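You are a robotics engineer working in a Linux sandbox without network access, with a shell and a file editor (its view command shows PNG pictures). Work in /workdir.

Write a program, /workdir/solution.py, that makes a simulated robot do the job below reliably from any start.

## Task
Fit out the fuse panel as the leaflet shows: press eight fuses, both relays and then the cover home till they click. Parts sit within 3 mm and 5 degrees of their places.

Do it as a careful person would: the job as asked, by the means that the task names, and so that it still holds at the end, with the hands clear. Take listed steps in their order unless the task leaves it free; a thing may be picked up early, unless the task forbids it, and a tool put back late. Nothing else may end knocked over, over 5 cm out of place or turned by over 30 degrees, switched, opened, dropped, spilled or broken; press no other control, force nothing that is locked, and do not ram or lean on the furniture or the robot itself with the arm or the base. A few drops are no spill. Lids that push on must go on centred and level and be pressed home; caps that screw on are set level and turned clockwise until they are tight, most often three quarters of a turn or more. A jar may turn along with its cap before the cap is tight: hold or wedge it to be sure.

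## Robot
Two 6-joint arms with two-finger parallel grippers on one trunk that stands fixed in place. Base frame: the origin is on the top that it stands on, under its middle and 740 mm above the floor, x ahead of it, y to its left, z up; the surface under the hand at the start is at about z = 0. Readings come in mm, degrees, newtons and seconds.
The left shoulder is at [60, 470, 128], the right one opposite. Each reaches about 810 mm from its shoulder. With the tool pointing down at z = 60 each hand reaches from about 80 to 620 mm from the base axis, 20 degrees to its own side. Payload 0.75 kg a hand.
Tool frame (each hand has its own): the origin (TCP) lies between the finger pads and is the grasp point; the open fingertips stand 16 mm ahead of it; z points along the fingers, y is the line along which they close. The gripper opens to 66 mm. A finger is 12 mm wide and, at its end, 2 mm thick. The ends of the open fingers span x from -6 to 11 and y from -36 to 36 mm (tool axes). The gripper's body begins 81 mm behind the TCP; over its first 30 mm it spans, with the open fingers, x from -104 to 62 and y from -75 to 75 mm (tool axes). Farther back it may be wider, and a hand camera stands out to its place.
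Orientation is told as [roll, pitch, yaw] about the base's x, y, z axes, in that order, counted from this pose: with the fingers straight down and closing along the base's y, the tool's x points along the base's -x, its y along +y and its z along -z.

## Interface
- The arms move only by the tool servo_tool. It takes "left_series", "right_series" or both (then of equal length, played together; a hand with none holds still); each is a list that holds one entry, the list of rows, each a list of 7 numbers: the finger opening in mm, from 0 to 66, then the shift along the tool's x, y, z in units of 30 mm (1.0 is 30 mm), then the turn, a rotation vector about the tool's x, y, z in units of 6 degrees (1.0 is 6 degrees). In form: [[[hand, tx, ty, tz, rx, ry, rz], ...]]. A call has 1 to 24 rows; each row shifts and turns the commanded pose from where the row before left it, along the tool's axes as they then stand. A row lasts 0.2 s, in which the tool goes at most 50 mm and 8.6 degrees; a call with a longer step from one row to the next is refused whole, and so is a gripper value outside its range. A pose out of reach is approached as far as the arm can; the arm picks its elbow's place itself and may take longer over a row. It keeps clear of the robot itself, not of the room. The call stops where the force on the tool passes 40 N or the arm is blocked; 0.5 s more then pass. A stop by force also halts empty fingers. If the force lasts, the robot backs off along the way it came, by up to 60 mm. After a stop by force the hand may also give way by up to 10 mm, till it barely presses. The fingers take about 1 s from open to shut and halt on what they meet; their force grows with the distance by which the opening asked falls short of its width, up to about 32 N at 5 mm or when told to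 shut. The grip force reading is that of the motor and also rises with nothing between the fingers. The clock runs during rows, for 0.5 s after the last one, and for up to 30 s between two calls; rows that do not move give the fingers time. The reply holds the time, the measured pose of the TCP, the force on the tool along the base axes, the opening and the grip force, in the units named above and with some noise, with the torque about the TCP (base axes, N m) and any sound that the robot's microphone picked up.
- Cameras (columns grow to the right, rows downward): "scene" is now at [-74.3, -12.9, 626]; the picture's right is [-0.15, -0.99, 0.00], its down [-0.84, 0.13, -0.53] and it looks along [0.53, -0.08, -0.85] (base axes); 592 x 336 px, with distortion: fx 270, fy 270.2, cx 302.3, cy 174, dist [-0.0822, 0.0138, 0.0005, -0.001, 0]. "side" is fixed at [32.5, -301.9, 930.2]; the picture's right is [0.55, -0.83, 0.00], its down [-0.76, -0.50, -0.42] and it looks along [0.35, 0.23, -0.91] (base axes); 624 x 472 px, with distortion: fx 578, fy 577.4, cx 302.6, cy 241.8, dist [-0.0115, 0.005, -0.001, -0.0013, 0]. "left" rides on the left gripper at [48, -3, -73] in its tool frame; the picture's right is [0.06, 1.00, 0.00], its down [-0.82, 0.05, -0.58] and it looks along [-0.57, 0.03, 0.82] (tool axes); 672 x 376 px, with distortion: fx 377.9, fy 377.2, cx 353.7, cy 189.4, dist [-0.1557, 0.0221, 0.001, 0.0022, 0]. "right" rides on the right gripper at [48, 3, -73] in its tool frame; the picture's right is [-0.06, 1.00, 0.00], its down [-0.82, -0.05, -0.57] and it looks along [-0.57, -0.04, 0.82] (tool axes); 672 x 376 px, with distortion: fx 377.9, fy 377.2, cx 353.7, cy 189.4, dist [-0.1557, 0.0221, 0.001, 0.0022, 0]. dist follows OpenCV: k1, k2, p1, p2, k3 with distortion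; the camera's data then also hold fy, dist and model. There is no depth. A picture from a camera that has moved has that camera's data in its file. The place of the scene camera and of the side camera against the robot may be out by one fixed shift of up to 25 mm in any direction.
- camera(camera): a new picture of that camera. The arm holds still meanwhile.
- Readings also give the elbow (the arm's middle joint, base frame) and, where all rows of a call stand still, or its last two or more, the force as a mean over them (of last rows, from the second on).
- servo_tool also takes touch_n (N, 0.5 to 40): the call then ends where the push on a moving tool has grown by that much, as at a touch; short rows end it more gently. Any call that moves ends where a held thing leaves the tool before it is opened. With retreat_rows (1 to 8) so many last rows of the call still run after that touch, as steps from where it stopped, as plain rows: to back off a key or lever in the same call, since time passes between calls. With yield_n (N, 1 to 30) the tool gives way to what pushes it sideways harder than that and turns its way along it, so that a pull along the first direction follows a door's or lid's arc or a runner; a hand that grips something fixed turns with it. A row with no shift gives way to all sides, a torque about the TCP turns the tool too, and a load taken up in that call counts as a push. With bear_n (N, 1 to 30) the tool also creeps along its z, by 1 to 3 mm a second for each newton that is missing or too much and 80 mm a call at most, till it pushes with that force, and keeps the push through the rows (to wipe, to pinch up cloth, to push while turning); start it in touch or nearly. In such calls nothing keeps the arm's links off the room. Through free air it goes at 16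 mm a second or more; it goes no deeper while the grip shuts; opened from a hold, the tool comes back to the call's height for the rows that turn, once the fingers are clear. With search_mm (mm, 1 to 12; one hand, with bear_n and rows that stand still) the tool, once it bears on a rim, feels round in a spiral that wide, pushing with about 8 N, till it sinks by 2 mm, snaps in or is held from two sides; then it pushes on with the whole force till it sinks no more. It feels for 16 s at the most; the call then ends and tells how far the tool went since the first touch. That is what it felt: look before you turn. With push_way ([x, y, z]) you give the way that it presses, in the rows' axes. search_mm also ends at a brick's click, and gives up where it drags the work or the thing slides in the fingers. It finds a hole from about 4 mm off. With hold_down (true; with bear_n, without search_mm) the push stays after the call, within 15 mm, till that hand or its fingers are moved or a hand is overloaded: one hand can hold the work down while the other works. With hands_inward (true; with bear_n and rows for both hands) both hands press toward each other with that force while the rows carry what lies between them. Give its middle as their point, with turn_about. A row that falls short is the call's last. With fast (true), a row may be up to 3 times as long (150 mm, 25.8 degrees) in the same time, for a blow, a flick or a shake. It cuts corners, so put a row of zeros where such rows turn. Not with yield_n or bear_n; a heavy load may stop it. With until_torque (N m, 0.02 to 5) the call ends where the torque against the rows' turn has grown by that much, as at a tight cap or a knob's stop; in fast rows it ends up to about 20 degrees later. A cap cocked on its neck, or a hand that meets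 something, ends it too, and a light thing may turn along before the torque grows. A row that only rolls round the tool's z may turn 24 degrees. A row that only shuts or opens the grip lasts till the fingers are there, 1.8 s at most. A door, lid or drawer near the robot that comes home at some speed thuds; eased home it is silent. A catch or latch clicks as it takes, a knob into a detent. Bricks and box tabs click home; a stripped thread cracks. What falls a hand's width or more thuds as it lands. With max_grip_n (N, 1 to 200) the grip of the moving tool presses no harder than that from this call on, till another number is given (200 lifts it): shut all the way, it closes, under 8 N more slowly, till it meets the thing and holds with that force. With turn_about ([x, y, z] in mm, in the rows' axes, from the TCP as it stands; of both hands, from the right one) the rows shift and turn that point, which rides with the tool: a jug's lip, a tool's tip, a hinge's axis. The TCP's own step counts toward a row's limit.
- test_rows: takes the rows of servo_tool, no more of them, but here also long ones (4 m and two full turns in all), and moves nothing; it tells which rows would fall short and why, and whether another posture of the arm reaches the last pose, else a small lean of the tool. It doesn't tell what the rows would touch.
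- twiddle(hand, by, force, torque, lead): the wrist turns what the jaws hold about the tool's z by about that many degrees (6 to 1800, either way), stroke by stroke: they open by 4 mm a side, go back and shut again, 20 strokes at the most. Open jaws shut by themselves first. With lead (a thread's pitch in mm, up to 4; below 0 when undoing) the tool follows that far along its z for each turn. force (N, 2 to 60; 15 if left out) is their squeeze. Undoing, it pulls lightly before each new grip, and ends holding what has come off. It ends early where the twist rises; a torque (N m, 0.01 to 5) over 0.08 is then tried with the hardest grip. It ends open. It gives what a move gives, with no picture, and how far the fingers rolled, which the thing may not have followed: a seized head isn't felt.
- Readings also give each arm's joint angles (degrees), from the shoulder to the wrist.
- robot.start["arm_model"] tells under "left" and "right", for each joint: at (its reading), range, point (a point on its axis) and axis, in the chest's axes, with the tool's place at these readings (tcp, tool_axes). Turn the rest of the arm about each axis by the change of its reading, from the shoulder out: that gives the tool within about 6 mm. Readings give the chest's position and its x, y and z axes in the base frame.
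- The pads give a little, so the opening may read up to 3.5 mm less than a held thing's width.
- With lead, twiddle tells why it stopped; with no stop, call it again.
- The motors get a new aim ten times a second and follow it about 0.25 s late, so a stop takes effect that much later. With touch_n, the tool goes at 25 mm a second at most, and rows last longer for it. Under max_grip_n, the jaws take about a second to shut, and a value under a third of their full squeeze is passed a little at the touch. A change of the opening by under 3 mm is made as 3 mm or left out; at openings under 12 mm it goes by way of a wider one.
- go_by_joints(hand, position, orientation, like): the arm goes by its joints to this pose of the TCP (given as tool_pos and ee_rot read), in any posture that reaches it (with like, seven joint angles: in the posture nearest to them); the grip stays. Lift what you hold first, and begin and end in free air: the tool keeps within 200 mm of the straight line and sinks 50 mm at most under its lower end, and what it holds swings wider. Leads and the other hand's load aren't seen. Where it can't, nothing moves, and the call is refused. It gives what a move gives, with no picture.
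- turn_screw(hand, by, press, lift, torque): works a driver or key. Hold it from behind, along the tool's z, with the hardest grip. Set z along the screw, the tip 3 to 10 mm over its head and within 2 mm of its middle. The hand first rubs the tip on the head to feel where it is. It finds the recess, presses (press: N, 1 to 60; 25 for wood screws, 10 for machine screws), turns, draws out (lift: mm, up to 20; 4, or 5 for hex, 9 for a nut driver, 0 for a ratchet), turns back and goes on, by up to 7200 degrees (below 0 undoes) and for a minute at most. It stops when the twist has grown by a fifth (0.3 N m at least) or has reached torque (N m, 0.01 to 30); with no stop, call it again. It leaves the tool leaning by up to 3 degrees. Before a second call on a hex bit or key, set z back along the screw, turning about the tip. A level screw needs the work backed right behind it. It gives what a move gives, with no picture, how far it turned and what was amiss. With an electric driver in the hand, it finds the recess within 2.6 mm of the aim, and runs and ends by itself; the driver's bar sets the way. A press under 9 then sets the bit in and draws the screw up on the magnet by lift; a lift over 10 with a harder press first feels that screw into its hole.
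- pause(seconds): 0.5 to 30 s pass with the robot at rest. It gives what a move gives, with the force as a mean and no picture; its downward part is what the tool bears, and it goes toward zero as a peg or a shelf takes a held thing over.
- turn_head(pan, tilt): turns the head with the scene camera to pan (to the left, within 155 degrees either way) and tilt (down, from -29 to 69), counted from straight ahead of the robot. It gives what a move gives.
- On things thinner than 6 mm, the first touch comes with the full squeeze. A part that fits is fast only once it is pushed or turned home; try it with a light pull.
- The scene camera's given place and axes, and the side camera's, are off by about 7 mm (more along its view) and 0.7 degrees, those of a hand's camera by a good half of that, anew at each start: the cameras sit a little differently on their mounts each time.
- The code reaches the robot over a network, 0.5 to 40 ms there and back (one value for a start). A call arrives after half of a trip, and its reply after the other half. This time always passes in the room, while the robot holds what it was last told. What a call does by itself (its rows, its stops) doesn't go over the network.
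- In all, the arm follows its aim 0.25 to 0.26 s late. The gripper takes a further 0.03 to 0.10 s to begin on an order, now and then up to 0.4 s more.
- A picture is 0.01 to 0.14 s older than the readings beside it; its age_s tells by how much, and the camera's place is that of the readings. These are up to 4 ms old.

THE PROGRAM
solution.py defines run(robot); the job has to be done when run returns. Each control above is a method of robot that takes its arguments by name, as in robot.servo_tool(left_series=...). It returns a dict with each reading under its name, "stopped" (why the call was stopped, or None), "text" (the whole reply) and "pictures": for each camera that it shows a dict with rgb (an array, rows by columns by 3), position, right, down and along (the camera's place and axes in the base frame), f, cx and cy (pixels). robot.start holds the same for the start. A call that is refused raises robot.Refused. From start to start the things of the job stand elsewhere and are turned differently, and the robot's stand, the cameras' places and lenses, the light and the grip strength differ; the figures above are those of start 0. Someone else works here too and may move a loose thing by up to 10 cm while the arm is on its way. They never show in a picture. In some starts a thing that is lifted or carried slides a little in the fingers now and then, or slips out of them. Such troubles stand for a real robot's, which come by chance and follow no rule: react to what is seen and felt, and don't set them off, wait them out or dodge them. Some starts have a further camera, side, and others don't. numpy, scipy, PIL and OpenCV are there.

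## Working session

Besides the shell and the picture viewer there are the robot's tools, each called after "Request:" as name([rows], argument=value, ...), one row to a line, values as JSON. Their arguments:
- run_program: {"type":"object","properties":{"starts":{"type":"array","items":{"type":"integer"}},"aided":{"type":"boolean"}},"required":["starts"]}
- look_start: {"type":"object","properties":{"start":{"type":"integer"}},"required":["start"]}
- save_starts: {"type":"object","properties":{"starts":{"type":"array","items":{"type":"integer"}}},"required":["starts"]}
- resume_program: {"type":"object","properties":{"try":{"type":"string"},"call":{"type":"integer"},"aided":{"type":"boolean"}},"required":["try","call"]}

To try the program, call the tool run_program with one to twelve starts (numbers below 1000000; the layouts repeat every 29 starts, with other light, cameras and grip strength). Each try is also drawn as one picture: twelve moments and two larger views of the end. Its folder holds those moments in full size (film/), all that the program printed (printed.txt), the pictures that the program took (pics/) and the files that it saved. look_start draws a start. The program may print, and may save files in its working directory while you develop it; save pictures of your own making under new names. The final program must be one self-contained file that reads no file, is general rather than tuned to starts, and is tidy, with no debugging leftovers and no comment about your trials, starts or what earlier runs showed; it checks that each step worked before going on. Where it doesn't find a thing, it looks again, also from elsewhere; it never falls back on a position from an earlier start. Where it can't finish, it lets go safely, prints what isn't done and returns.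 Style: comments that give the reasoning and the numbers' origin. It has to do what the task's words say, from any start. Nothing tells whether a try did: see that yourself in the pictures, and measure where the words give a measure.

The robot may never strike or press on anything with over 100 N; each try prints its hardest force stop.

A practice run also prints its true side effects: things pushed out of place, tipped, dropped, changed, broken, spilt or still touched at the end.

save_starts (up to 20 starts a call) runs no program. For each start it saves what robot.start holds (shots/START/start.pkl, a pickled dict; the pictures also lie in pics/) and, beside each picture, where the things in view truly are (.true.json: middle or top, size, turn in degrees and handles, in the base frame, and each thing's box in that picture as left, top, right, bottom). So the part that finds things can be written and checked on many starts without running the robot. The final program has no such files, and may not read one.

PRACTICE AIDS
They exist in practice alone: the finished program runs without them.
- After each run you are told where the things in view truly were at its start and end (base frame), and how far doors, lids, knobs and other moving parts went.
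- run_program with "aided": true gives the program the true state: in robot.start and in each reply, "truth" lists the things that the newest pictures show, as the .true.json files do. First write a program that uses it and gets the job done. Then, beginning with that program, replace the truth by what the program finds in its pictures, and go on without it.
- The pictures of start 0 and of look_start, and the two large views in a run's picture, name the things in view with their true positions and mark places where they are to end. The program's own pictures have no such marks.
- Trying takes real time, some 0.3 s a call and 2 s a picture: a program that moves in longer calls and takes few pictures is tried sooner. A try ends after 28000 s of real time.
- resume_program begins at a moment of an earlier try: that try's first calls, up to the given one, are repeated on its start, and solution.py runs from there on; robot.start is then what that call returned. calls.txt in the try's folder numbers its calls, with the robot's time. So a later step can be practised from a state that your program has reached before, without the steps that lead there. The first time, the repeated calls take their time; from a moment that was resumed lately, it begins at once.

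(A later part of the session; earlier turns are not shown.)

```bash
cd /workdir && cp -r src bak/src_034 && cat src/a_geom.py src/b_view.py src/c_panel.py src/d_chain.py
```

```text
from itertools import cycle, islice, product

import cv2
import numpy as np
from scipy import ndimage
from scipy.spatial.transform import Rotation

# ---------------------------------------------------------------- geometry
# Lengths are in mm and angles in radians unless a name says otherwise. A pose is a 4 x 4 matrix.

DEG = np.pi / 180
X, Y, Z = np.eye(3)


def vec(*values):
    return np.array(values, float)


def rot(rotvec):
    return cv2.Rodrigues(np.asarray(rotvec, float))[0]


def rotvec(matrix):
    return Rotation.from_matrix(matrix).as_rotvec()


def pose(matrix=np.eye(3), place=(0, 0, 0)):
    result = np.eye(4)
    result[:3, :3] = matrix
    result[:3, 3] = place
    return result


def flat_pose(x, y, yaw, z=0.0):
    return pose(rot(Z * yaw), (x, y, z))


def inv(p):
    return pose(p[:3, :3].T, -p[:3, :3].T @ p[:3, 3])


def apply(p, points):
    return np.asarray(points, float) @ p[:3, :3].T + p[:3, 3]


def shifted(p, shift):
    return pose(p[:3, :3], p[:3, 3] + shift)


def nudged(p, step):
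    """The pose shifted by step[:3] and turned by step[3:], both along its own axes."""
    return p @ pose(rot(step[3:]), step[:3])


def difference(a, b):
    """The step for which nudged(a, step) is b."""
    d = inv(a) @ b
    return np.r_[d[:3, 3], rotvec(d[:3, :3])]


def yaw_of(p):
    return np.arctan2(p[1, 0], p[0, 0])


def norm(v):
    return np.linalg.norm(v, axis=-1)


def pointing_down(yaw=0.0, lean=0.0):
    """Tool axes with the fingers down; lean > 0 lifts the side of the hand's camera."""
    return rot(Z * yaw) @ rot(Y * (np.pi + lean))


def solve(residuals, start, steps, rounds=8, soft=None):
    """Gauss-Newton with numeric slopes; residuals beyond `soft` lose their weight (Cauchy)."""
    x = np.array(start, float)
    steps = np.broadcast_to(steps, x.shape)
    for _ in range(rounds):
        r = residuals(x)
        slopes = np.array([residuals(x + d) - r for d in np.diag(steps)]).T
        weight = np.ones_like(r) if soft is None else 1 / np.sqrt(1 + (r / soft) ** 2)
        change = np.linalg.lstsq(slopes * weight[:, None], -r * weight, rcond=None)[0]
        x += change * steps
        if np.abs(change).max() < 0.1:
            break
    return x



# ---------------------------------------------------------------- pictures

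class View:
    """A picture, its lens, and the camera's pose: `given` by the robot, `pose` as best known."""

    def __init__(self, picture):
        self.rgb = picture["rgb"].astype(np.float32)
        self.focal = vec(picture["f"], picture["fy"])
        self.middle = vec(picture["cx"], picture["cy"])
        self.dist = np.array(picture["dist"], float)
        axes = np.column_stack([picture[key] for key in ("right", "down", "along")])
        self.given = self.pose = pose(rot(rotvec(axes)), picture["position"])
        self.tone = None  # the picture in units of the bare table's colour
        self.clear = np.ones(self.rgb.shape[:2], np.float32)  # 0 where the fingers hide the scene

    def project(self, points, camera=None):
        local = apply(inv(self.pose if camera is None else camera), points)
        depth = np.maximum(local[..., 2], 1e-3)
        x, y = local[..., 0] / depth, local[..., 1] / depth
        r2 = np.minimum(x * x + y * y, 2.5)  # beyond the picture's corners the lens model folds back
        k1, k2, p1, p2, k3 = self.dist
        radial = 1 + r2 * (k1 + r2 * (k2 + r2 * k3))
        bent = np.stack([x * radial + 2 * p1 * x * y + p2 * (r2 + 2 * x * x),
                         y * radial + 2 * p2 * x * y + p1 * (r2 + 2 * y * y)], -1)
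        return np.clip(bent * self.focal + self.middle, -9999, 9999)

    def rays(self, pixels):
        """Lines of sight in the camera's axes, of depth 1."""
        bent = (np.asarray(pixels, float) - self.middle) / self.focal
        flat = cv2.undistortPointsIter(bent.reshape(-1, 1, 2), np.eye(3), self.dist, None, None,
                                       (cv2.TERM_CRITERIA_COUNT, 30, 0))[:, 0]
        return np.c_[flat, np.ones(len(flat))].reshape(bent.shape[:-1] + (3,))

    def hit(self, pixels, height):
        rays = self.rays(pixels) @ self.pose[:3, :3].T
        return self.pose[:3, 3] + rays * ((height - self.pose[2, 3]) / rays[..., 2:])

    def shows(self, pixels):
        """Which of a list of pixels lie in the picture and beside the fingers."""
        return read_at(self.clear, pixels[None])[0] > 0.99 if len(pixels) else np.zeros(0, bool)

    def sample(self, image, points):
        """An image of this view's size, read at a grid of points in the room; 0 outside the picture."""
        return read_at(image, self.project(points))


def read_at(image, pixels):
    return cv2.remap(image, pixels.astype(np.float32), None, cv2.INTER_LINEAR)


def grid(x_span, y_span, step, height):
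    """Points of a level plane: rows go along x, columns along y."""
    x, y = np.meshgrid(np.arange(x_span[0], x_span[1] + step / 2, step),
                       np.arange(y_span[0], y_span[1] + step / 2, step), indexing="ij")
    return np.stack([x, y, np.full(x.shape, float(height))], -1)


def within(points, centre, half):
    return (np.abs(points[..., :len(half)] - centre) <= half).all(-1)


# ---------------------------------------------------------------- the panel
# The panel is screwed down, so it serves as the frame of the room: the origin is on the table
# under its middle, x points away from the robot, y to the left. All sizes were measured in
# rectified pictures.

PLATE_TOP = 40.0
PLATE, TIER, BOARD = vec(51, 94), vec(57, 100), vec(72, 118)  # half sizes of its three steps
FAR, NEAR = 30.0, -17.0  # x of the two rows of sockets

# The leaflet's steps 2 to 4 in its order: the part and the middle of its socket.
SOCKETS = [("green", FAR, -27), ("orange", FAR, 6), ("blue", FAR, 39), ("red", FAR, 72),
           ("blue", NEAR, -27), ("red", NEAR, 6), ("yellow", NEAR, 39), ("brown", NEAR, 72),
           ("relay", FAR, -68), ("relay", NEAR, -68)]

# The white words by the sockets are sharp landmarks: x and y of the ink's centroid, y of the
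# word's middle, and its length. All are 7 mm high, and each pair of rows is one label.
WORDS = np.array([
    (21.22, 72.67, 72.4, 17.8), (12.89, 72.37, 72.4, 13.0),  # PUMP 10 A
    (21.02, 39.52, 39.4, 21.1), (12.92, 39.55, 39.5, 13.0),  # FRIDGE 15 A
    (20.97, 6.34, 6.3, 17.3), (12.79, 6.43, 6.4, 9.6),  # HOOD 5 A
    (20.87, -26.89, -26.8, 16.5), (12.84, -26.62, -26.8, 13.8),  # SLIDE 30 A
    (16.65, -67.72, -68.0, 17.9), (8.19, -67.41, -68.0, 18.6),  # PUMP RELAY
    (-26.21, 71.98, 72.3, 21.3), (-34.50, 71.96, 72.4, 14.5),  # LIGHTS 7.5 A
    (-25.90, 39.56, 39.3, 14.5), (-34.52, 39.95, 39.6, 13.9),  # STEP 20 A
    (-26.20, 6.19, 6.4, 10.9), (-34.45, 6.29, 6.3, 13.1),  # FAN 10 A
    (-26.15, -26.76, -26.7, 22.5), (-34.45, -26.76, -26.8, 13.0),  # HEATER 15 A
    (-30.44, -67.79, -68.0, 14.5), (-38.74, -67.36, -68.0, 18.6)])  # STEP RELAY


def match_panel(view, x_span, y_span, yaws, scales=(1.0,)):
    """Lay the picture flat and slide a drawing of the ten labels over its small bright spots.

    Returns the correlation, the panel's pose and the scale at which it fits best.
    """
    step, half = 2.0, vec(56, 100)
    stencil = grid(*np.c_[-half, half], step, PLATE_TOP)
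    area = grid(x_span + half[0] * vec(-1, 1), y_span + half[1] * vec(-1, 1), step, PLATE_TOP)
    light = view.sample(cv2.GaussianBlur(view.rgb.min(2), (0, 0), 0.8), area) + 8
    ground = cv2.morphologyEx(light, cv2.MORPH_OPEN, np.ones((11, 11)))  # 22 mm: higher than a label
    ink = np.clip(np.log(light / ground), 0, 0.7) * (view.sample(view.clear, area) > 0.99)
    best = 0.0, np.eye(4), 1.0
    for yaw in yaws:
        for scale in scales:
            local = stencil @ rot(Z * yaw) / scale
            drawing = np.any([within(local, (x, y), (4, length / 2)) for x, _, y, length in WORDS], axis=0)
            scores = cv2.matchTemplate(ink, cv2.GaussianBlur(np.float32(drawing), (0, 0), 1), cv2.TM_CCOEFF_NORMED)
            row, column = np.unravel_index(scores.argmax(), scores.shape)
            if scores.max() > best[0]:
                best = scores.max(), flat_pose(x_span[0] + row * step, y_span[0] + column * step, yaw), scale
    return best


def sight_words(view, rough):
    """Centroids of the words (if rough: of whole labels) that are in full view: (points, pixels)."""
    white = view.rgb.min(2)  # coloured fuses are dark in their weakest channel
    points, pixels = [], []
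    for words in WORDS.reshape(-1, 2 if rough else 1, 4):
        x, y = np.average(words[:, :2], axis=0, weights=words[:, 3])
        half = vec(np.ptp(words[:, 0]) / 2 + 3.5, words[:, 3].max() / 2)
        middle = vec(words[:, 0].mean(), words[0, 2])
        reach = half + (vec(6, 5) if rough else vec(0.6, 2))  # lines are 1.2 apart, labels over 10
        window = grid(*np.c_[middle - reach, middle + reach], 0.25, PLATE_TOP)
        if view.sample(view.clear, window)[within(window, middle, half + 0.5)].min() < 0.99:
            continue
        patch = view.sample(white, window) * (view.sample(view.clear, window) > 0.99)
        ground, peak = np.percentile(patch[patch > 0], (15, 97))
        ink = np.clip((patch - ground) / (peak - ground + 1) - 0.2, 0, 0.6)
        inked = window[ink > 0.25][:, :2]
        # A word that is partly hidden, or has something bright beside it, has the wrong size.
        if peak < 1.35 * ground or not len(inked) or np.abs(np.ptp(inked, axis=0) - 2 * half).max() > (4 if rough else 1.3):
            continue
        points.append((x, y, PLATE_TOP))
        pixels.append(view.project(np.average(window.reshape(-1, 3), axis=0, weights=ink.ravel())))
    return np.reshape(points, (-1, 3)), np.reshape(pixels, (-1, 2))


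def fit_camera(view, doubt, passes):
    """Correct view.pose by the words, given its doubt (mm, radians). Returns how many words agree."""
    before, spread = view.pose, np.repeat(doubt, 3)
    for rough in passes:
        points, pixels = sight_words(view, rough)
        if not len(points):
            return 0
        # In pixels: the picture's grain, and 0.15 mm for uneven light on the word.
        noise = np.hypot(0.3, 0.15 * view.focal[0] / norm(points - before[:3, 3])) * (5 if rough else 1)

        def residuals(step):
            return np.r_[((view.project(points, nudged(before, step)) - pixels) / noise[:, None]).ravel(), step / spread]

        steps, soft = np.repeat((0.05, 2e-4), 3), np.r_[np.full(pixels.size, 2), np.full(6, np.inf)]
        start = solve(residuals, difference(before, view.pose), steps, 2)
        view.pose = nudged(before, solve(residuals, start, steps, soft=soft))
    return int((norm(view.project(points) - pixels) < 3.3 * noise).sum())


def lock_on(view):
    """Find the camera's pose from the panel when it may be off by several cm and degrees."""
    _, seen, scale = match_panel(view, (-70, 70), (-70, 70), np.arange(-9, 10, 3) * DEG, (0.92, 0.96, 1, 1.04, 1.08))
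    view.pose = inv(seen) @ view.pose
    view.pose[:3, 3] = (view.pose[:3, 3] - Z * PLATE_TOP) / scale + Z * PLATE_TOP
    return fit_camera(view, (30, 6 * DEG), (True, True, True, False, False))

# ---------------------------------------------------------------- arms

class Chain:
    """One arm as waist, shoulder, elbow and a roll-pitch-roll wrist, with sizes from arm_model.

    Joint values are those of the right arm; the left one, its mirror image, counts three of them
    the other way round.
    """

    def __init__(self, model, chest):
        used = [0, 1, 3, 4, 5, 6]
        points = np.array(model["point"])[used]
        mirror = np.sign(model["axis"][0][2])
        self.shoulder = points[1] + chest
        upper, fore = points[2] - points[1], points[4] - points[2]
        self.lengths = norm(upper), norm(fore), norm(model["tcp"] - points[4])
        self.crank = np.arccos(upper[2] / norm(upper)) * np.sign(upper[:2] @ fore[:2]) - model["at"][1] * DEG
        limits = np.array(model["range"])[used] * vec(mirror, 1, 1, mirror, 1, mirror)[:, None] * DEG
        self.low, self.high = limits.min(1), limits.max(1)
        # Turned 76.8 degrees inward the arm meets the robot's body (test_rows says so).
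        self.low[0], self.high[0] = sorted(vec(-60, 76.6) * mirror * DEG)

    def elbow(self, q):
        return self.shoulder + rot(Z * q[0]) @ rot(Y * (q[1] + self.crank)) @ Z * self.lengths[0]

    def forward(self, q):
        fore = rot(Z * q[0]) @ rot(Y * (q[1] + q[2]))
        axes = fore @ rot(Z * q[3]) @ rot(Y * q[4]) @ rot(Z * q[5])
        return pose(axes, self.elbow(q) + fore[:, 2] * self.lengths[1] + axes[:, 2] * self.lengths[2])

    def joints(self, p):
        """Joint values with the elbow up and the wrist bent down; a wrist out of reach is pulled in."""
        upper, fore, hand = self.lengths
        wrist = p[:3, 3] - p[:3, 2] * hand - self.shoulder
        span = min(norm(wrist), upper + fore - 1e-6)
        slope = np.arctan2(norm(wrist[:2]), wrist[2])
        at_shoulder = np.arccos(np.clip((upper ** 2 + span ** 2 - fore ** 2) / (2 * upper * span), -1, 1))
        at_wrist = np.arccos(np.clip((fore ** 2 + span ** 2 - upper ** 2) / (2 * fore * span), -1, 1))
        waist, lift = np.arctan2(wrist[1], wrist[0]), slope - at_shoulder - self.crank
        m = (rot(Z * waist) @ rot(Y * (slope + at_wrist))).T @ p[:3, :3]
        return vec(waist, lift, slope + at_wrist - lift, np.arctan2(m[1, 2], m[0, 2]),
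                   np.arccos(np.clip(m[2, 2], -1, 1)), np.arctan2(m[2, 1], -m[2, 0]))

    def margin(self, q):
        """How far the joints are from their stops, a stretched elbow and a straight wrist.

        The waist counts threefold: it bears no weight, and a degree of it moves the hand a long way.
        """
        stops = np.minimum(q - self.low, self.high - q) * vec(3, 1, 1, 1, 1, 1)
        return min(stops.min(), q[2] - self.crank - 14 * DEG, q[4] - 15 * DEG)
```

```bash
cd /workdir && cat src/e_arm.py src/f_outline.py
```

```text
class Setback(Exception):
    """A step did not work out; the caller makes the arm safe, looks again and tries anew."""


OPEN = 66.0
FULL_GRIP, LIGHT_GRIP = 200, 8  # in N; held by two corners, a part squirts out of the full one
TIP_HALF = 5.0  # a finger ends in a straight edge 10 mm long, along the hand's x

# Outline of a finger, measured in the other hand's pictures: depth behind the tip, x from and to,
# and y of the inner and outer face beyond half the opening.
FINGER = np.array([(0, -5, 5, 0, 1.5), (25, -15, 13, 1.5, 13), (45, -23, 22, 3, 22), (65, -31, 34, 5, 24),
                   (85, -33, 34, 6, 24)])

# Joint stiffness in N mm per radian, from the force readings against the joints' lag.
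STIFFNESS = vec(400, 150, 250, 100, 200, 50) * 1e3

# Friction lets a joint stand still while its aim turns round; this is a little under that angle.
SLACK = vec(0.25, 1.0, 0.6, 0, 0, 0) * DEG


class Arm:
    """An arm with its camera. Its `hand` pose lies in the panel's frame, midway between the tips.

    The readings are off by some mm and degrees, so the hand is reckoned through a model that is
    fitted to views of the panel: base pose, an offset for each joint, and the camera's mount. The
    tips are then measured in the camera's own picture, which ties them to all that it sees.
    """

    def __init__(self, robot, side, room):
        self.robot, self.side, self.room = robot, side, room
        self.chain = Chain(robot.start["arm_model"][side], robot.start["chest position"])
        self.clicks = 0
        self.read(robot.start)
        self.given_mount = inv(self.chain.forward(self.q)) @ View(robot.start["pictures"][side]).given
        self.first_base = room.robot_base
        self.model = np.zeros(18)
        self.base, self.offsets, self.mount = self.unpack(self.model)
        self.tips = inv(self.given_mount) @ pose(place=16 * Z)  # the hand's pose as the camera sees it
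        self.tips_doubt = 8.0
        self.trim = np.eye(4)  # what the last close look at the panel adds to the model
        self.sightings, self.brightest, self.grey = [], 0, 128
        self.gap_aim, self.squeeze = OPEN, FULL_GRIP
        self.sag = np.zeros(6)  # how far the joints' aims have to lead just to bear the arm's weight
        self.unreached = []  # places that it failed to get to for a picture; it shuns its own links, for one
        self.held, self.load = None, np.zeros((0, 3))  # the thing in the fingers, and points on it in the hand's frame
        self.resume()

    # ---- model

    def unpack(self, model):
        return nudged(np.eye(4), model[:6]) @ self.first_base, model[6:12], nudged(self.given_mount, model[12:])

    def camera_at(self, q):
        return self.trim @ self.base @ self.chain.forward(q + self.offsets) @ self.mount

    def hand_at(self, q):
        return self.camera_at(q) @ self.tips

    def joints_for(self, hand):
        return self.chain.joints(inv(self.trim @ self.base) @ hand @ inv(self.mount @ self.tips)) - self.offsets

    @property
    def hand(self):
        return self.hand_at(self.q)

    def learn(self, view):
        """Fit the model anew, with one more view whose pose is known from the panel."""
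        self.sightings.append((self.q, view.pose @ self.tips))
        # Doubts: the first guess of the panel on a level table, the joints' zeros, the mount.
        doubt = np.r_[30, 30, 2, vec(0.2, 0.2, 4, 2, 2, 2, 2, 2, 2) * DEG, 6, 6, 6, vec(0.6, 0.6, 0.6) * DEG]
        scatter = np.repeat((0.5, 0.3 * DEG), 3)

        def residuals(model):
            base, offsets, mount = self.unpack(model)
            misses = [difference(seen, base @ self.chain.forward(q + offsets) @ mount @ self.tips) / scatter
                      for q, seen in self.sightings]
            return np.r_[np.ravel(misses), model / doubt]

        self.model = solve(residuals, self.model, doubt / 100, 4, 3 if len(self.sightings) > 4 else None)
        self.base, self.offsets, self.mount = self.unpack(self.model)

    # ---- seeing

    def framed(self, picture, gap):
        """A view of this hand's camera, with the fingers at that opening masked out."""
        view = View(picture)
        view.pose = self.camera_at(self.q)
        for way in (-1, 1):
            outline = np.array([[(x, way * (gap / 2 + y), -row[0]) for x in row[1:3] for y in row[3:]] for row in FINGER])
            for piece in zip(outline, outline[1:]):
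                ahead = np.maximum(apply(self.tips, np.vstack(piece)), (-np.inf, -np.inf, 6))  # their roots lie beside the lens
                pixels = view.project(ahead, np.eye(4))
                cv2.fillConvexPoly(view.clear, cv2.convexHull(pixels.round().astype(np.int32)), 0)
        margin = 2 * int(4 * self.tips_doubt) + 1  # a mm at the tips is four pixels
        view.clear = cv2.erode(view.clear, np.ones((margin, margin)))
        return view

    def look(self):
        reply = self.robot.camera(camera=self.side)
        self.listen(reply)
        view = self.framed(reply["pictures"][self.side], self.gap + (self.held is not None))
        if self.gap > OPEN - 1:
            self.brightest = np.maximum(self.brightest, view.rgb.mean(2))
        colour = self.room.table_colour(view)
        self.grey = self.grey if colour is None else colour
        view.tone = view.rgb / np.float32(self.grey)
        return view

    def find_tips(self, view):
        """Measure the open fingers' tips: they are what stayed dark in all pictures so far."""
        corners = []
        for way in (-1, 1):
            expected = view.project(apply(self.tips, (TIP_HALF, way * OPEN / 2, 0)), np.eye(4))
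            window = expected + grid((-70, 70), (-70, 70), 0.25, 0)[..., :2]
            patch = cv2.GaussianBlur(read_at(self.brightest, window), (0, 0), 1.5)
            dark, light = np.percentile(patch, (8, 70))
            labels, _ = ndimage.label(patch < (dark + light) / 2)
            finger = window[labels == np.bincount(labels[labels > 0], minlength=2).argmax()]
            if light < 1.5 * dark or not len(finger):
                return False
            corners.append(finger[np.argmax(finger @ vec(-way, -1))] + vec(-way, -1) * 0.4)  # blur rounds it off
        rays = view.rays(corners)
        depths, miss = np.linalg.lstsq(np.c_[-rays[0], rays[1]], OPEN * self.tips[:3, 1], rcond=None)[:2]
        found = pose(self.tips[:3, :3], depths @ rays / 2 - TIP_HALF * self.tips[:3, 0])
        if miss[0] > 1.5 ** 2 or norm(difference(self.tips, found)) > 20:
            return False
        self.sightings = [(q, seen @ inv(self.tips) @ found) for q, seen in self.sightings]
        self.tips, self.tips_doubt = found, 0.5
        return True

    # ---- moving

    def listen(self, reply):
        self.clicks += any(sound in str(reply.get("heard")) for sound in ("snap", "click"))

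    def read(self, reply):
        self.listen(reply)
        axes = Rotation.from_euler("xyz", reply[self.side + "_ee_rot"], degrees=True).as_matrix()
        self.q = self.chain.joints(pose(axes @ pointing_down(), reply[self.side + "_tool_pos"]))
        self.gap = reply[self.side + "_finger_gap"]
        self.force = np.array(reply[self.side + "_force"])
        self.reply = reply

    def resume(self):
        """Rows count from the robot's own aim, which a stop changes: set it to where the arm is."""
        tool = self.chain.forward(self.q)
        angles = Rotation.from_matrix(tool[:3, :3] @ pointing_down().T).as_euler("xyz", degrees=True)
        self.aim, self.slack = self.q, np.zeros(6)
        try:
            self.read(self.robot.go_by_joints(hand=self.side, position=tool[:3, 3].tolist(), orientation=angles.tolist(),
                                              like=self.reply[self.side + "_joint angles"]))
        except self.robot.Refused as refusal:
            print("The arm keeps its old aim, which is near:", refusal)

    def play(self, path, gap=None):
        """Go through a list of joint values, in as many rows as the servo's limits ask for."""
        self.gap_aim = self.gap_aim if gap is None else float(np.clip(gap, 0, OPEN))
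        rows = []
        for goal in np.clip(np.reshape(path, (-1, 6)), self.chain.low, self.chain.high):
            count = 1
            while True:
                poses = [self.chain.forward(q) for q in np.linspace(self.aim, goal, count + 1)]
                steps = np.array([difference(a, b) for a, b in zip(poses, poses[1:])])
                excess = max(norm(steps[:, :3]).max() / 40, norm(steps[:, 3:]).max() / (8.4 * DEG))
                if excess <= 1:
                    break
                count = max(count + 1, int(count * excess))
            rows += [[self.gap_aim, *(step[:3] / 30).tolist(), *(step[3:] / (6 * DEG)).tolist()] for step in steps]
            self.slack = np.clip(self.slack + goal - self.aim, -SLACK / 2, SLACK / 2)
            self.aim = goal
        for first in range(0, len(rows), 24):
            clicks = self.clicks
            self.read(self.robot.servo_tool(max_grip_n=self.squeeze, **{self.side + "_series": [rows[first:first + 24]]}))
            if self.reply["stopped"] or "out of reach" in self.reply["text"]:
                stopped, clicked, self.aim = self.reply["stopped"], self.clicks > clicks, self.q
                if clicked or not stopped:
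                    self.resume()
                if clicked:  # it was the jolt of a part going home
                    return
                raise Setback(stopped or "the arm fell short")

    def rest(self, rows=1, gap=None):
        self.play([self.aim] * rows, gap)

    def line(self, start, goal, pace=15.0):
        """Joint values along a straight way between two hand poses, `pace` mm a row."""
        step = difference(start, goal)
        count = int(np.ceil(max(norm(step[:3]) / pace, norm(step[3:]) / (4 * DEG), 1)))
        return [self.joints_for(nudged(start, step * k / count)) for k in range(1, count + 1)]

    def shift(self, by, pace=15.0, gap=None):
        aimed = self.hand_at(self.aim)
        self.play(self.line(aimed, shifted(aimed, by), pace), gap)

    def rise(self, height):
        """Go up, the first 20 mm by the shoulder alone.

        Told to go straight up, the elbow would start while the shoulder still takes up its slack.
        The hand would swerve by 7 mm, and tip over a part that stands between its fingers.
        """
        lever = norm((self.chain.forward(self.q)[:3, 3] - self.chain.shoulder)[:2])
        turn = vec(0, 20 / lever + SLACK[1] / 2 + self.slack[1], 0, 0, 0, 0)
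        self.play(np.linspace(self.aim, self.aim - turn, 4)[1:])
        if height > 20:
            self.shift(Z * (height - 20))

    def relax(self):
        """Take the strain out of the joints, so that the hand does not jump when it comes free."""
        self.play([self.q + self.sag])
        self.slack = np.zeros(6)

    def steer(self, goal):
        """Turn each joint by what it is off; one that turns round has its slack taken up as well."""
        hand = self.hand
        turn = rotvec(goal[:3, :3] @ hand[:3, :3].T)
        turn *= np.clip(1 - 0.4 * DEG / (norm(turn) + 1e-9), 0, 0.8)  # the servo is deaf to 0.4 degrees
        want = self.joints_for(pose(rot(turn) @ hand[:3, :3], goal[:3, 3])) - self.q
        take_up = (np.sign(want) * SLACK / 2 - self.slack) * np.clip(np.abs(want) / (0.08 * DEG), 0, 1)
        count = 1 + int(norm(goal[:3, 3] - hand[:3, 3]) / 10)
        self.play(np.linspace(self.aim + take_up, self.aim + take_up + want, count + 1)[1:])

    def sink(self, goal, within=0.6):
        """Come down onto a pose in shrinking steps, or onto what holds the hand up before.

        The shoulder's slack is over a centimetre in height, so fine moves only ever go down.
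        """
        for count in range(15):
            miss = self.hand[:3, 3] - goal[:3, 3]
            astray = norm(miss[:2]) - within
            if miss[2] < 0.5 and (astray < 0 or miss[2] < -0.5):
                break
            # A long drop swerves, so the hand gets into line while it is still over the neighbours, 10 mm high.
            keep = max(13 if miss[2] > 22 else min(0.3 * miss[2], 4), 2 * astray, min(6 * astray, 13) * (count < 6))
            drop = max(miss[2] - keep * (miss[2] > 1.5), 0)
            before = self.aim
            self.steer(shifted(goal, Z * (miss[2] - drop)))
            if self.force[2] > 8:  # friction alone reads under 6 N on the way down
                self.play([(before + self.aim) / 2])
                return
        self.sag = self.aim - self.q - self.slack

    def yielding(self, force, point):
        """How far to aim the joints ahead so that their springs push with `force` at `point`."""
        local = apply(inv(self.hand), point)
        slopes = [(apply(self.hand_at(self.q + d), local) - point) / 1e-4 for d in np.eye(6) * 1e-4]
        return np.array(slopes) @ force / STIFFNESS

# ---------------------------------------------------------------- outlines

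def corners_of(box):
    return np.array(np.meshgrid(*box, indexing="ij"), float).reshape(3, -1).T


def outline(view, corners, p):
    """Points on the silhouette of some convex solids at pose p, a few pixels apart, and the outward normals."""
    pixels = [view.project(apply(p, c)).astype(np.float32) for c in corners]
    hulls = [cv2.convexHull(uv, returnPoints=False)[:, 0] for uv in pixels]
    sides = []
    for uv, hull in zip(pixels, hulls):
        along = uv[np.roll(hull, -1)] - uv[hull]
        sides.append(along[:, ::-1] * vec(1, -1) / (norm(along)[:, None] + 1e-9))
    points, normals = [np.zeros((0, 3))], [np.zeros((0, 2))]
    for k, hull in enumerate(hulls):
        for a, b, normal in zip(hull, np.roll(hull, -1), sides[k]):
            length = norm(pixels[k][b] - pixels[k][a])
            if not 4 < length < 1000:
                continue
            share = np.linspace(2, length - 2, min(int(length / 2), 30))[:, None] / length
            line = corners[k][a] + share * (corners[k][b] - corners[k][a])
            just_outside = view.project(apply(p, line)) + 0.2 * normal
            for uv, other, outward in zip(pixels, hulls, sides):
                covered = (((just_outside[:, None] - uv[other]) * outward).sum(-1) < 0).all(1)
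                line, just_outside = line[~covered], just_outside[~covered]
            points.append(line)
            normals.append(np.tile(normal, (len(line), 1)))
    return np.vstack(points), np.vstack(normals)


def find_edges(image, pixels, normals, reach, floor):
    """Where, along each normal, an image of `how much like the thing` drops to nothing.

    The drop is judged against the level inside, so that a dim face counts as much as a bright one.
    Returns the offsets in pixels and whether a drop above `floor` was there.
    """
    steps = np.arange(-reach - 2, reach + 2.1, 0.5)
    lines = pixels[:, None] + normals[:, None] * steps[:, None]
    sideways = normals[:, None, ::-1] * vec(1, -1)
    profile = np.mean([read_at(image, lines + side * sideways) for side in (-1, 0, 1)], axis=0)
    drop = profile[:, :-8] - profile[:, 8:]
    slope = np.maximum(profile[:, :-2] - profile[:, 2:], 0)
    score = drop * slope[:, 3:-3] / (np.abs(profile[:, :-8]) + np.abs(profile[:, 8:]) + 4 * floor) ** 1.7
    best, each = score.argmax(1), np.arange(len(pixels))
    near = best[:, None] + np.arange(7)
    weight = slope[each[:, None], near] ** 2 + 1e-12
    return (weight * steps[1:-1][near]).sum(1) / weight.sum(1), drop[each, best] > floor


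def fit_outline(layers, prior, doubt, reaches, start=None):
    """The pose, near `prior` within `doubt` (six values along its axes), whose outlines fit best.

    A layer is (view, image, floor, solids). Returns the pose and, for each layer, the share of its
    visible outline that lies on an edge.
    """
    step = np.zeros(6) if start is None else difference(prior, start)
    for reach in reaches:
        sightings = []
        for view, image, floor, solids in layers:
            points, normals = outline(view, solids, nudged(prior, step))
            pixels = view.project(apply(nudged(prior, step), points))
            visible = view.shows(pixels)
            points, normals, pixels = points[visible], normals[visible], pixels[visible]
            offsets, found = find_edges(image, pixels, normals, reach, floor) if len(points) else (np.zeros(0), [])
            edges = pixels + normals * offsets[:, None]
            sightings.append((view, points[found], normals[found], edges[found], len(points)))

        def misses(s):
            p = nudged(prior, s)
            return [((view.project(apply(p, points)) - edges) * normals).sum(1) for view, points, normals, edges, _ in sightings]

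        noise, count = 0.2 + 0.15 * reach, sum(map(len, misses(step)))
        step = solve(lambda s: np.r_[np.concatenate(misses(s)) / noise, s / doubt], step, np.repeat((0.02, 1e-3), 3), 5,
                     np.r_[np.ones(count), np.full(6, 9)])
    return nudged(prior, step), [(np.abs(miss) < 1).sum() / max(seen[-1], 12) for miss, seen in zip(misses(step), sightings)]
```

```bash
cd /workdir && cat src/g_room.py src/h_plan.py src/i_ready.py
```

```text
# ---------------------------------------------------------------- the things, and room for the hand

def skin(box, spacing):
    """Points on the faces of a box."""
    axes = [np.linspace(low, high, 2 + int((high - low) / spacing)) for low, high in box]
    points = np.array(np.meshgrid(*axes)).reshape(3, -1).T
    return points[(points[..., None] == np.array(box)).any((1, 2))]


class Shape:
    """A part's own frame starts in the middle of its head: x runs to the pins, y along its width."""

    def __init__(self, boxes, length, pins, head, seated, leeway):
        self.head = corners_of(((0, 0), (-head[0], head[0]), (-head[1], head[1])))  # what stands out on the head's face
        self.pins = pins  # y of a pin's middle, half its width, and z of its outer face
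        self.solids, self.seated = [corners_of(box) for box in boxes], seated  # seated: the head's height at home
        self.body = np.c_[np.min(boxes, axis=(0, 2)), np.max(boxes, axis=(0, 2))]
        self.whole = np.array([(0, length), *self.body[1:]])
        self.middle, self.half = self.body.mean(1), np.ptp(self.body, axis=1) / 2
        self.take_gap = 2 * self.half[1] + 14  # the opening with which the hand comes down on it
        self.leave_gap = 2 * self.half[1] + leeway  # in the socket it leaves the fingers midway to the next part
        reach = pins[0] + pins[1]
        self.points = np.vstack([skin(self.body, 5), skin(((self.body[0, 1], length), (-reach, reach), (-pins[2], pins[2])), 4)])


# Sizes from outlines in close pictures; the fuse is the standard blade type, with a rim on its head.
# A relay's head bears a white label.
FUSE = Shape([((0, 2.2), (-9.55, 9.55), (-2.46, 2.46)), ((2.2, 12.1), (-9.27, 9.27), (-2.42, 2.42))],
             length=18.8, pins=(4.6, 2.6, 0.3), head=(9.7, 2.65), seated=49.4, leeway=9)
RELAY = Shape([((0, 22), (-11, 11), (-7.12, 7.12)), ((22, 24.2), (-10.97, 10.97), (-7.5, 7.5))],
              length=31.0, pins=(3.95, 1.55, 4.0), head=(8.07, 4.63), seated=61.3, leeway=15)

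TABLE = grid((-290, 350), (-460, 340), 20, 0).reshape(-1, 3)  # where the job's things may lie
LEVELS = 0, 10, 18, 28, 40  # the table, the board, the holder, the panel's tier and its plate
HOLDER = ((-115, 115), (-45, 45), (0, 18))
COVER = ((-98, 98), (-55, 55), (0, 42))
COVER_HANDLE = ((-21.7, 21.7), (-5.8, 5.8), (42, 56))
HANDLE_TOP = COVER_HANDLE[2][1]
LEAFLET_FACE = pose(rot(Y * 28 * DEG))
LEAFLET = ((0, 170), (-210, 210), (0, 301))  # its face, and all that lies behind it


def shape_of(name):
    return RELAY if name == "relay" else FUSE


class Part:
    def __init__(self, name, p):
        self.name, self.pose = name, p
        self.shape = shape_of(name)
        self.home = False

    @property
    def middle(self):
        return apply(self.pose, self.shape.middle)


# The rest of the hand, measured like FINGER: rails, camera, the motor that stands out behind, and the wrist.
HAND_BODY = np.vstack([skin(box, 19) for box in (
    ((-26, 26), (-76, 76), (-118, -86)), ((40, 70), (-18, 18), (-115, -86)), ((-140, -80), (-27, 27), (-168, -112)),
    ((-108, 58), (-30, 30), (-130, -97)), ((-50, 35), (-36, 36), (-250, -130)))])


def hand_skin(gap):
    """Points on the hand, and the room that each needs: the farther from the tips, the less sure it is."""
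    depths = vec(0, 2, 4, 7, 10, 14, 18, 23, 29, 36, 44, 53, 63, 74, 85)
    x0, x1, inner, outer = (np.interp(depths, FINGER[:, 0], column) for column in FINGER.T[1:])
    fingers = [np.c_[x0 + share * (x1 - x0), way * (gap / 2 + y), -depths]
               for share in (0, 0.33, 0.67, 1) for y in (inner, outer) for way in (-1, 1)]
    points = np.vstack(fingers + [HAND_BODY])
    return points, 0.7 - 0.045 * points[:, 2]


def distances(points, blocks):
    """From each point to the nearest of some (pose, box) blocks; below 0 inside one."""
    frames = np.array([p for p, _ in blocks], np.float32)
    boxes = np.array([box for _, box in blocks], np.float32)
    local = (np.float32(points) - frames[:, None, :3, 3]) @ frames[:, :3, :3]
    beyond = np.maximum(boxes[:, None, :, 0] - local, local - boxes[:, None, :, 1])
    return (norm(np.maximum(beyond, 0)) + np.minimum(beyond.max(-1), 0)).min(0)


def hidden(eye, points, blocks):
    """Whether one of the blocks stands between the eye and each point."""
    frames, boxes = np.array([p for p, _ in blocks]), np.array([box for _, box in blocks])
    start = (eye - frames[:, None, :3, 3]) @ frames[:, :3, :3]
    way = (points - eye) @ frames[:, :3, :3] + 1e-9
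    a, b = (boxes[:, None, :, 0] - start) / way, (boxes[:, None, :, 1] - start) / way
    return (np.maximum(np.minimum(a, b).max(-1), 0) < np.minimum(np.maximum(a, b).min(-1), 1)).any(0)


class Room:
    """What stands on the table, in the panel's frame."""

    def __init__(self, panel):
        self.robot_base = inv(panel)
        self.parts = []
        self.holder = self.cover = None
        self.duds = []  # places where something looked like a part but was none
        self.awkward = []  # places where a part was laid down but could then not be taken
        self.tried = []  # hand poses since the last part went home: a grip that led nowhere is not repeated
        self.last_seen = {}  # by name: where to look first for a thing that has gone missing
        self.leaflet = flat_pose(140, 0, 0)  # the middle of its foot; till it is measured, keep well clear

    def surroundings(self):
        """What stands round the work, as (pose, box) blocks."""
        here = np.eye(4)
        blocks = [(self.robot_base, ((-55, 55), (-55, 55), (0, 130))), (self.robot_base, ((-40, 40), (-40, 40), (0, 700)))]
        blocks += [(self.robot_base, ((-60, 165), (y - 110, y + 110), (0, 70))) for y in (-470, 470)]  # the arms' feet
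        blocks += [(self.leaflet @ LEAFLET_FACE, LEAFLET), (here, ((372, 470), (-900, 900), (0, 900)))]  # and the wall
        blocks += [(here, ((57, 75), (y - 8, y + 8), (0, 28))) for y in (-30, 30)]  # the panel's two terminal posts
        # Other work stands on both sides. Left: a tray of parts, a food mill and its leaflet. Right: a cake on a slate.
        boxes = [((-120, 140), (316, 460), (0, 50)), ((-120, 175), (362, 900), (0, 135)), ((175, 372), (385, 900), (0, 270)),
                 ((-155, -25), (-575, -346), (0, 9)), ((-127, -53), (-550, -370), (0, 70)), ((-260, 372), (-900, -575), (0, 70))]
        return blocks + [(here, box) for box in boxes]

    def tops(self):
        """The panel's three steps and the holder: what a part may lie on."""
        blocks = [(np.eye(4), ((-x, x), (-y, y), (0, z))) for (x, y), z in ((BOARD, 10), (TIER, 28), (PLATE, PLATE_TOP))]
        return blocks + [(self.holder, HOLDER)] * (self.holder is not None)

    def top_under(self, point):
        return max([0] + [box[2][1] for p, box in self.tops() if within(apply(inv(p), point), 0, (box[0][1], box[1][1]))])

    def props(self):
        """What a part may lean on."""
        return self.tops() + [(part.pose, part.shape.body) for part in self.parts if part.home]

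    def fixtures(self):
        spares = self.holder, ((-105, 105), (-32, 32), (0, 29))  # spare fuses stand 10 mm out of its slots
        return self.surroundings() + self.tops() + [spares] * (self.holder is not None)

    def blocks(self, without=None):
        blocks = self.fixtures() + [(part.pose, part.shape.whole) for part in self.parts if part is not without]
        if self.cover is not None and without is not COVER:
            blocks += [(self.cover, COVER), (self.cover, COVER_HANDLE)]
        return blocks

    def clearance(self, arm, hand, gap, without=None, load=np.zeros((0, 3))):
        """Room to spare round the hand, the forearm and `load` (points in the hand's frame)."""
        points, needs = hand_skin(gap)
        wrist, elbow = apply(hand, (0, 0, -216)), apply(arm.base, arm.chain.elbow(arm.joints_for(hand)))
        body = apply(hand, points)
        table = (body[:, 2] - needs)[points[:, 2] < -20].min()
        points = np.vstack([body, np.linspace(wrist, elbow, 9), apply(hand, load)])
        needs = np.r_[needs, np.full(9, 45), np.zeros(len(load))]
        return min(table + 3, (distances(points, self.blocks(without)) - needs).min())

    def table_colour(self, view):
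        """The colour of the bare table in a view; None if too little of it shows."""
        bare = TABLE[(distances(TABLE, self.blocks()) > 8) & ~hidden(view.pose[:3, 3], TABLE + Z, self.blocks())]
        pixels = view.project(bare)
        pixels = pixels[view.shows(pixels)]
        return np.percentile(read_at(view.rgb, pixels[None])[0], 60, axis=0) + 1 if len(pixels) > 8 else None

    def lacks(self, name):
        if name == "cover":
            return self.cover is None
        return sum(part.name == name for part in self.parts) < sum(socket[0] == name for socket in SOCKETS)

    def loose(self, name):
        return [part for part in self.parts if part.name == name and not part.home]

    def lose(self, thing, place, why):
        """Strike off a part or the cover, to be looked for round that place; returns the setback."""
        if thing is COVER:
            self.cover, self.last_seen["cover"] = None, place
        else:
            self.parts.remove(thing)
            self.last_seen[thing.name] = place
        return Setback(why)

    def allows(self, arm, hand, gap, without=None, margin=4 * DEG):
        """Whether the arm can come straight down onto this pose, and no hand has just been there in vain."""
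        alike = (norm((hand - other)[:3, 3]) < 6 and np.abs((hand * other)[:3, 1:3].sum(0)).min() > np.cos(20 * DEG)
                 for other in self.tried)
        return (not any(alike) and all(arm.chain.margin(arm.joints_for(shifted(hand, Z * up))) > margin for up in (0, 60))
                and all(self.clearance(arm, shifted(hand, Z * up), gap, without) > 0 for up in (0, 25, 60, 100)))

# ---------------------------------------------------------------- planning

HOVER = 1.2  # tips that rub on the table drag the hand aside when they shut
TRAVEL_HEIGHT = 115.0  # tips over the cover, the cake and the seated relays, with the arm's sag to spare


def raised(arm, hand, height):
    """Joint values up a vertical line to that height, as far as the arm can follow it."""
    path = [arm.joints_for(hand)]
    least = min(DEG, arm.chain.margin(path[0]) - DEG)  # a joint that is at its stop already may stay there
    for up in np.arange(20, height - hand[2, 3] + 20, 20):
        q = arm.joints_for(shifted(hand, Z * up))
        if arm.chain.margin(q) < least or np.abs(q - path[-1]).max() > 30 * DEG:
            break
        path.append(q)
    return path


def spaced(corners):
    """Joint values along straight ways between the corners, so close that no part of the arm jumps 40 mm."""
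    levers = vec(650, 600, 450, 200, 230, 150)
    return np.vstack([np.linspace(a, b, 2 + int(norm((b - a) * levers) / 30))[1:] for a, b in zip(corners, corners[1:])])


def travel(arm, room, goal, gap=None):
    """Rise, swing across by the joints, and come down to `goal`."""
    height = TRAVEL_HEIGHT - min([0, *(arm.load @ goal[2, :3])])
    up, down = raised(arm, arm.hand_at(arm.aim), height), raised(arm, goal, height)[::-1]
    ends = np.array([up[-1], down[0]])
    least = min(DEG, min(map(arm.chain.margin, ends)) - DEG)
    for wanted in (22, 8):
        # Where the straight swing would graze something, the shoulder first lifts and the elbow draws in;
        # near the robot's mast the waist turns outward as well.
        for out, (lift, tuck) in product((0, 15), ((0, 0), (7, 0), (14, 14), (15, 0), (25, 15), (35, 35), (25, -5), (48, 38))):
            vias = ends + vec(out * np.sign(arm.chain.shoulder[1]), -lift, tuck, 0, 0, 0) * DEG
            if min(map(arm.chain.margin, vias)) < least:
                continue
            path = spaced([ends[0], *vias, ends[1]])
            # The ends may have to be near something; the room that is asked for grows with the way from them.
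            from_end = 25 * np.minimum(np.arange(len(path)), np.arange(len(path))[::-1])
            if all(room.clearance(arm, arm.hand_at(q), OPEN, arm.held, arm.load) > min(wanted, 0.2 * way)
                   for q, way in zip(path, from_end) if way > 25):
                arm.play(up[1:])
                arm.play([ends[0], *(vias if lift else []), ends[1], *down], gap)
                return
    raise Setback("no free way for the arm")


def upright_grip(shape, tilt):
    """The hand in a lying part's frame, leaning back over its head by `tilt`, camera side down.

    Turned by a right angle, the part stands upright with the camera looking down on its head. The
    lower corner of the tips sits just over the table; the other one stays clear of the plate.
    """
    corner = vec(0.8 if shape is FUSE else 6.0, 0, max(HOVER - shape.half[2], -3.5))
    return pose(pointing_down(0, -tilt), corner + TIP_HALF * vec(np.cos(tilt), 0, np.sin(tilt)))


def seat_of(shape, x, y):
    """A part's pose in its socket, with the side that lay on top toward the robot."""
    return pose(np.column_stack([-Z, -Y, -X]), (x, y, shape.seated))


def opening(width, slack):
    return min(width + 2 * slack, OPEN)


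def free_spots(room, part):
    """Places with open table round them, the nearest to the panel first: the model is best there."""
    spots = grid((-250, 150), (-330, 250), 20, 8).reshape(-1, 3)
    spots = spots[distances(spots, room.blocks(part)) > 26]
    for place in room.awkward:
        spots = spots[norm(spots - place) > 30]
    return spots[np.argsort(norm(spots))] * vec(1, 1, 0)


def takeable(arm, room, part, lying, grip, margin):
    """Whether the hand fits there, with nothing between its low camera and the part's head."""
    if not room.allows(arm, lying @ grip, part.shape.take_gap, part, margin):
        return False
    sight = np.linspace((lying @ grip @ inv(arm.tips))[:3, 3], lying[:3, 3], 15)
    return distances(sight, room.blocks(part)).min() > 13


def open_places(room, part):
    """Yield poses, flat on the table and turned every way, in which a part would lie free."""
    for spot in free_spots(room, part):
        for heading in np.arange(0, 360, 15) * DEG:
            yield flat_pose(*spot[:2], heading, part.shape.half[2]) @ pose(place=-part.shape.middle)


def stagings(arm, room, part, grip):
    """Yield poses, flat on the table, from which the arm can take the part with that upright grip."""
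    # The part never lands exactly as planned, so the take must also work a little off.
    offs = [np.zeros(6)] + [vec(3 * a, 3 * b, 0, 0, 0, 6 * DEG * c) for a, b, c in product((-1, 1), repeat=3)]
    for margin in (14 * DEG, 7 * DEG):
        for lying in open_places(room, part):
            if all(takeable(arm, room, part, nudged(lying, off), grip, margin) for off in offs):
                yield lying


def fetch_grips(part):
    """Ways to pinch a part as it lies, the surest first: (hand, opening)."""
    shape, axes = part.shape, part.pose[:3, :3]
    corners = apply(part.pose, corners_of(shape.whole))
    flat = abs(axes[2, 2]) > 0.8
    options = []
    for axis, cost in ((1, 0), (0, 3), (2, 5)):  # across its width, end to end, across its thickness
        if abs(axes[2, axis]) > 0.72:
            continue
        square = np.arctan2(axes[1, axis], axes[0, axis])
        for skew in (0, 12, -12, 24, -24, 36, -36):
            across = rot(Z * (square + skew * DEG)) @ X
            extent = corners @ across
            centre = part.middle + across * ((extent.max() + extent.min()) / 2 - part.middle @ across)
            lowest = max(corners[:, 2].min() + HOVER, centre[2] - 5)
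            for side in (-90, 90):
                for lean in vec(0, 15, -15, 30, -30, 45, -45) * DEG:
                    turned = pointing_down(square + (skew + side) * DEG, lean)
                    for rise in np.arange(0, corners[:, 2].max() - lowest - 3.5, 4):
                        hand = pose(turned, (*centre[:2], lowest + rise + TIP_HALF * abs(np.sin(lean))))
                        for slack, tight in ((6, 0), (3.5, 2), (2, 4)):
                            options.append((cost + abs(skew) / 3 + abs(lean) * 3 * flat + rise / 3 + tight,
                                            hand, opening(np.ptp(extent), slack)))
    options.sort(key=lambda option: option[0])
    return [option[1:] for option in options]


def laid_down(shape, hand, held, lying):
    """The hand's pose that lays a held part as nearly as it can in the pose `lying`.

    The hand only swings about its closing line, till its camera or its motor nears the table:
    a part topples the rest of the way.
    """
    line = hand[:3, 1]
    lean = np.arctan2(np.cross(-Z, hand[:3, 2]) @ line, -hand[2, 2])
    flat = [np.arctan2(np.cross(up, Z) @ line, up[2]) for up in (held[:3, 2], -held[:3, 2])]
    possible = np.clip(flat, -48 * DEG - lean, 32 * DEG - lean)
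    swing = rot(line * possible[np.abs(possible - flat).argmin()])
    turn = rot(Z * (yaw_of(lying) - yaw_of(swing @ held[:3, :3]))) @ swing
    move = pose(turn, apply(lying, shape.middle) - turn @ apply(held, shape.middle))
    ends = np.vstack([apply(move @ held, corners_of(shape.whole)), apply(move @ hand, TIP_HALF * np.array([X, -X]))])
    return shifted(move @ hand, Z * (0.5 - ends[:, 2].min()))


def vantages(arm, room, target, distance, leans=(35, 22, 48, 8, -6), stride=15):
    """Hand poses in reach, well over the table, from which the camera looks straight at a point."""
    for lean in vec(*leans) * DEG:  # at 35 degrees the camera looks straight down
        for yaw in np.arange(0, 360, stride) * DEG:
            camera = pose(pointing_down(yaw, lean)) @ inv(arm.tips)
            hand = pose(pointing_down(yaw, lean), target - camera[:3, 2] * distance - camera[:3, 3])
            if (arm.chain.margin(arm.joints_for(hand)) > 5 * DEG and room.clearance(arm, hand, OPEN) > 15
                    and all(norm(hand[:3, 3] - place) > 50 for place in arm.unreached)):
                yield hand


def look_from(arm, room, hand):
    arm.unreached.append(hand[:3, 3])  # a setback on the way leaves it on the list
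    travel(arm, room, hand, OPEN)
    arm.unreached.pop()
    arm.rest()
    return arm.look()


def watch(arm, room, target, distance, unlike=()):
    """Take a picture of a point, as steeply as may be and 30 degrees from each of the views `unlike`."""
    others = [(target - view.pose[:3, 3]) / norm(target - view.pose[:3, 3]) for view in unlike]
    options = []
    for reach in (distance, 1.4 * distance):
        for hand in vantages(arm, room, target, reach):
            camera = hand @ inv(arm.tips)
            apart = np.arccos(np.clip(max([0.87] + [camera[:3, 2] @ other for other in others]), -1, 1))
            ring = target + np.vstack([np.eye(3), -np.eye(3)[:2]]) * vec(10, 10, 3)
            options.append((4 * camera[2, 2] - 5 * apart + 0.3 * np.abs(arm.joints_for(hand) - arm.q).max() + 2 * reach / distance
                            + hidden(camera[:3, 3], ring, room.fixtures()).sum(), hand))
    return look_from(arm, room, min(options, key=lambda option: option[0])[1]) if options else None

# ---------------------------------------------------------------- getting an arm ready

def park(arm, room):
    """Take the hand up and out to its own side, ahead of its shoulder."""
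    place = arm.chain.shoulder * vec(0, 1, 0) + vec(290, 0, 270)
    hand = arm.hand_at(arm.chain.joints(pose(pointing_down(), place)))
    if norm(hand[:3, 3] - arm.hand[:3, 3]) > 50:
        travel(arm, room, hand, OPEN)


def calibrate(arm, room):
    """Fit the arm's model to views of the panel from postures as unlike as possible; measure the tips."""
    hands = [hand for distance in (220, 280) for hand in vantages(arm, room, Z * PLATE_TOP, distance)]
    blank = arm.framed(arm.robot.start["pictures"][arm.side], OPEN)
    words = np.c_[WORDS[:, :2], np.full(len(WORDS), PLATE_TOP)]
    # The first view is aimed with the roughest model, so it should show the labels with room round them.
    shown = np.array([[np.min([blank.shows(blank.project(words + off, hand @ inv(arm.tips)))
                               for off in reach * np.array([X, -X, Y, -Y])], axis=0).sum() for reach in (11, 25)]
                      for hand in hands])
    joints = np.array([arm.joints_for(hand) for hand in hands]) * vec(3, 3, 3, 1, 1, 0.5)
    novelty = np.full(len(hands), 9.0)
    for _ in range(14):
        if len(arm.sightings) >= 6:
            break
        merit = novelty * (shown[:, 0] >= min(10, shown[:, 0].max() - 2)) if arm.sightings else shown.sum(1) * np.minimum(novelty, 1)
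        choice = merit.argmax()
        novelty = np.minimum(novelty, norm(joints - joints[choice]))
        view = look_from(arm, room, hands[choice])
        agree = fit_camera(view, (10, 3 * DEG), (True, True, False, False)) if arm.sightings else 0
        if agree < 8:
            view.pose = arm.camera_at(arm.q)
            agree = lock_on(view) - 4
        if agree >= 8:
            arm.learn(view)
    if len(arm.sightings) < 4:
        raise Setback("the panel's labels were not seen clearly")
    # The tips show against bare table, which is all round the panel; a few views make sure of it.
    side = np.sign(arm.chain.shoulder[1])
    for count, (x, y) in enumerate([(-170, 120), (-190, 20), (-140, 210), (120, 160), (-170, -80), (120, 60)]):
        view = watch(arm, room, vec(x, side * y, 0), 260)
        if count >= 1 and view and arm.find_tips(view):
            return
    raise Setback("the fingertips were not seen clearly")
```

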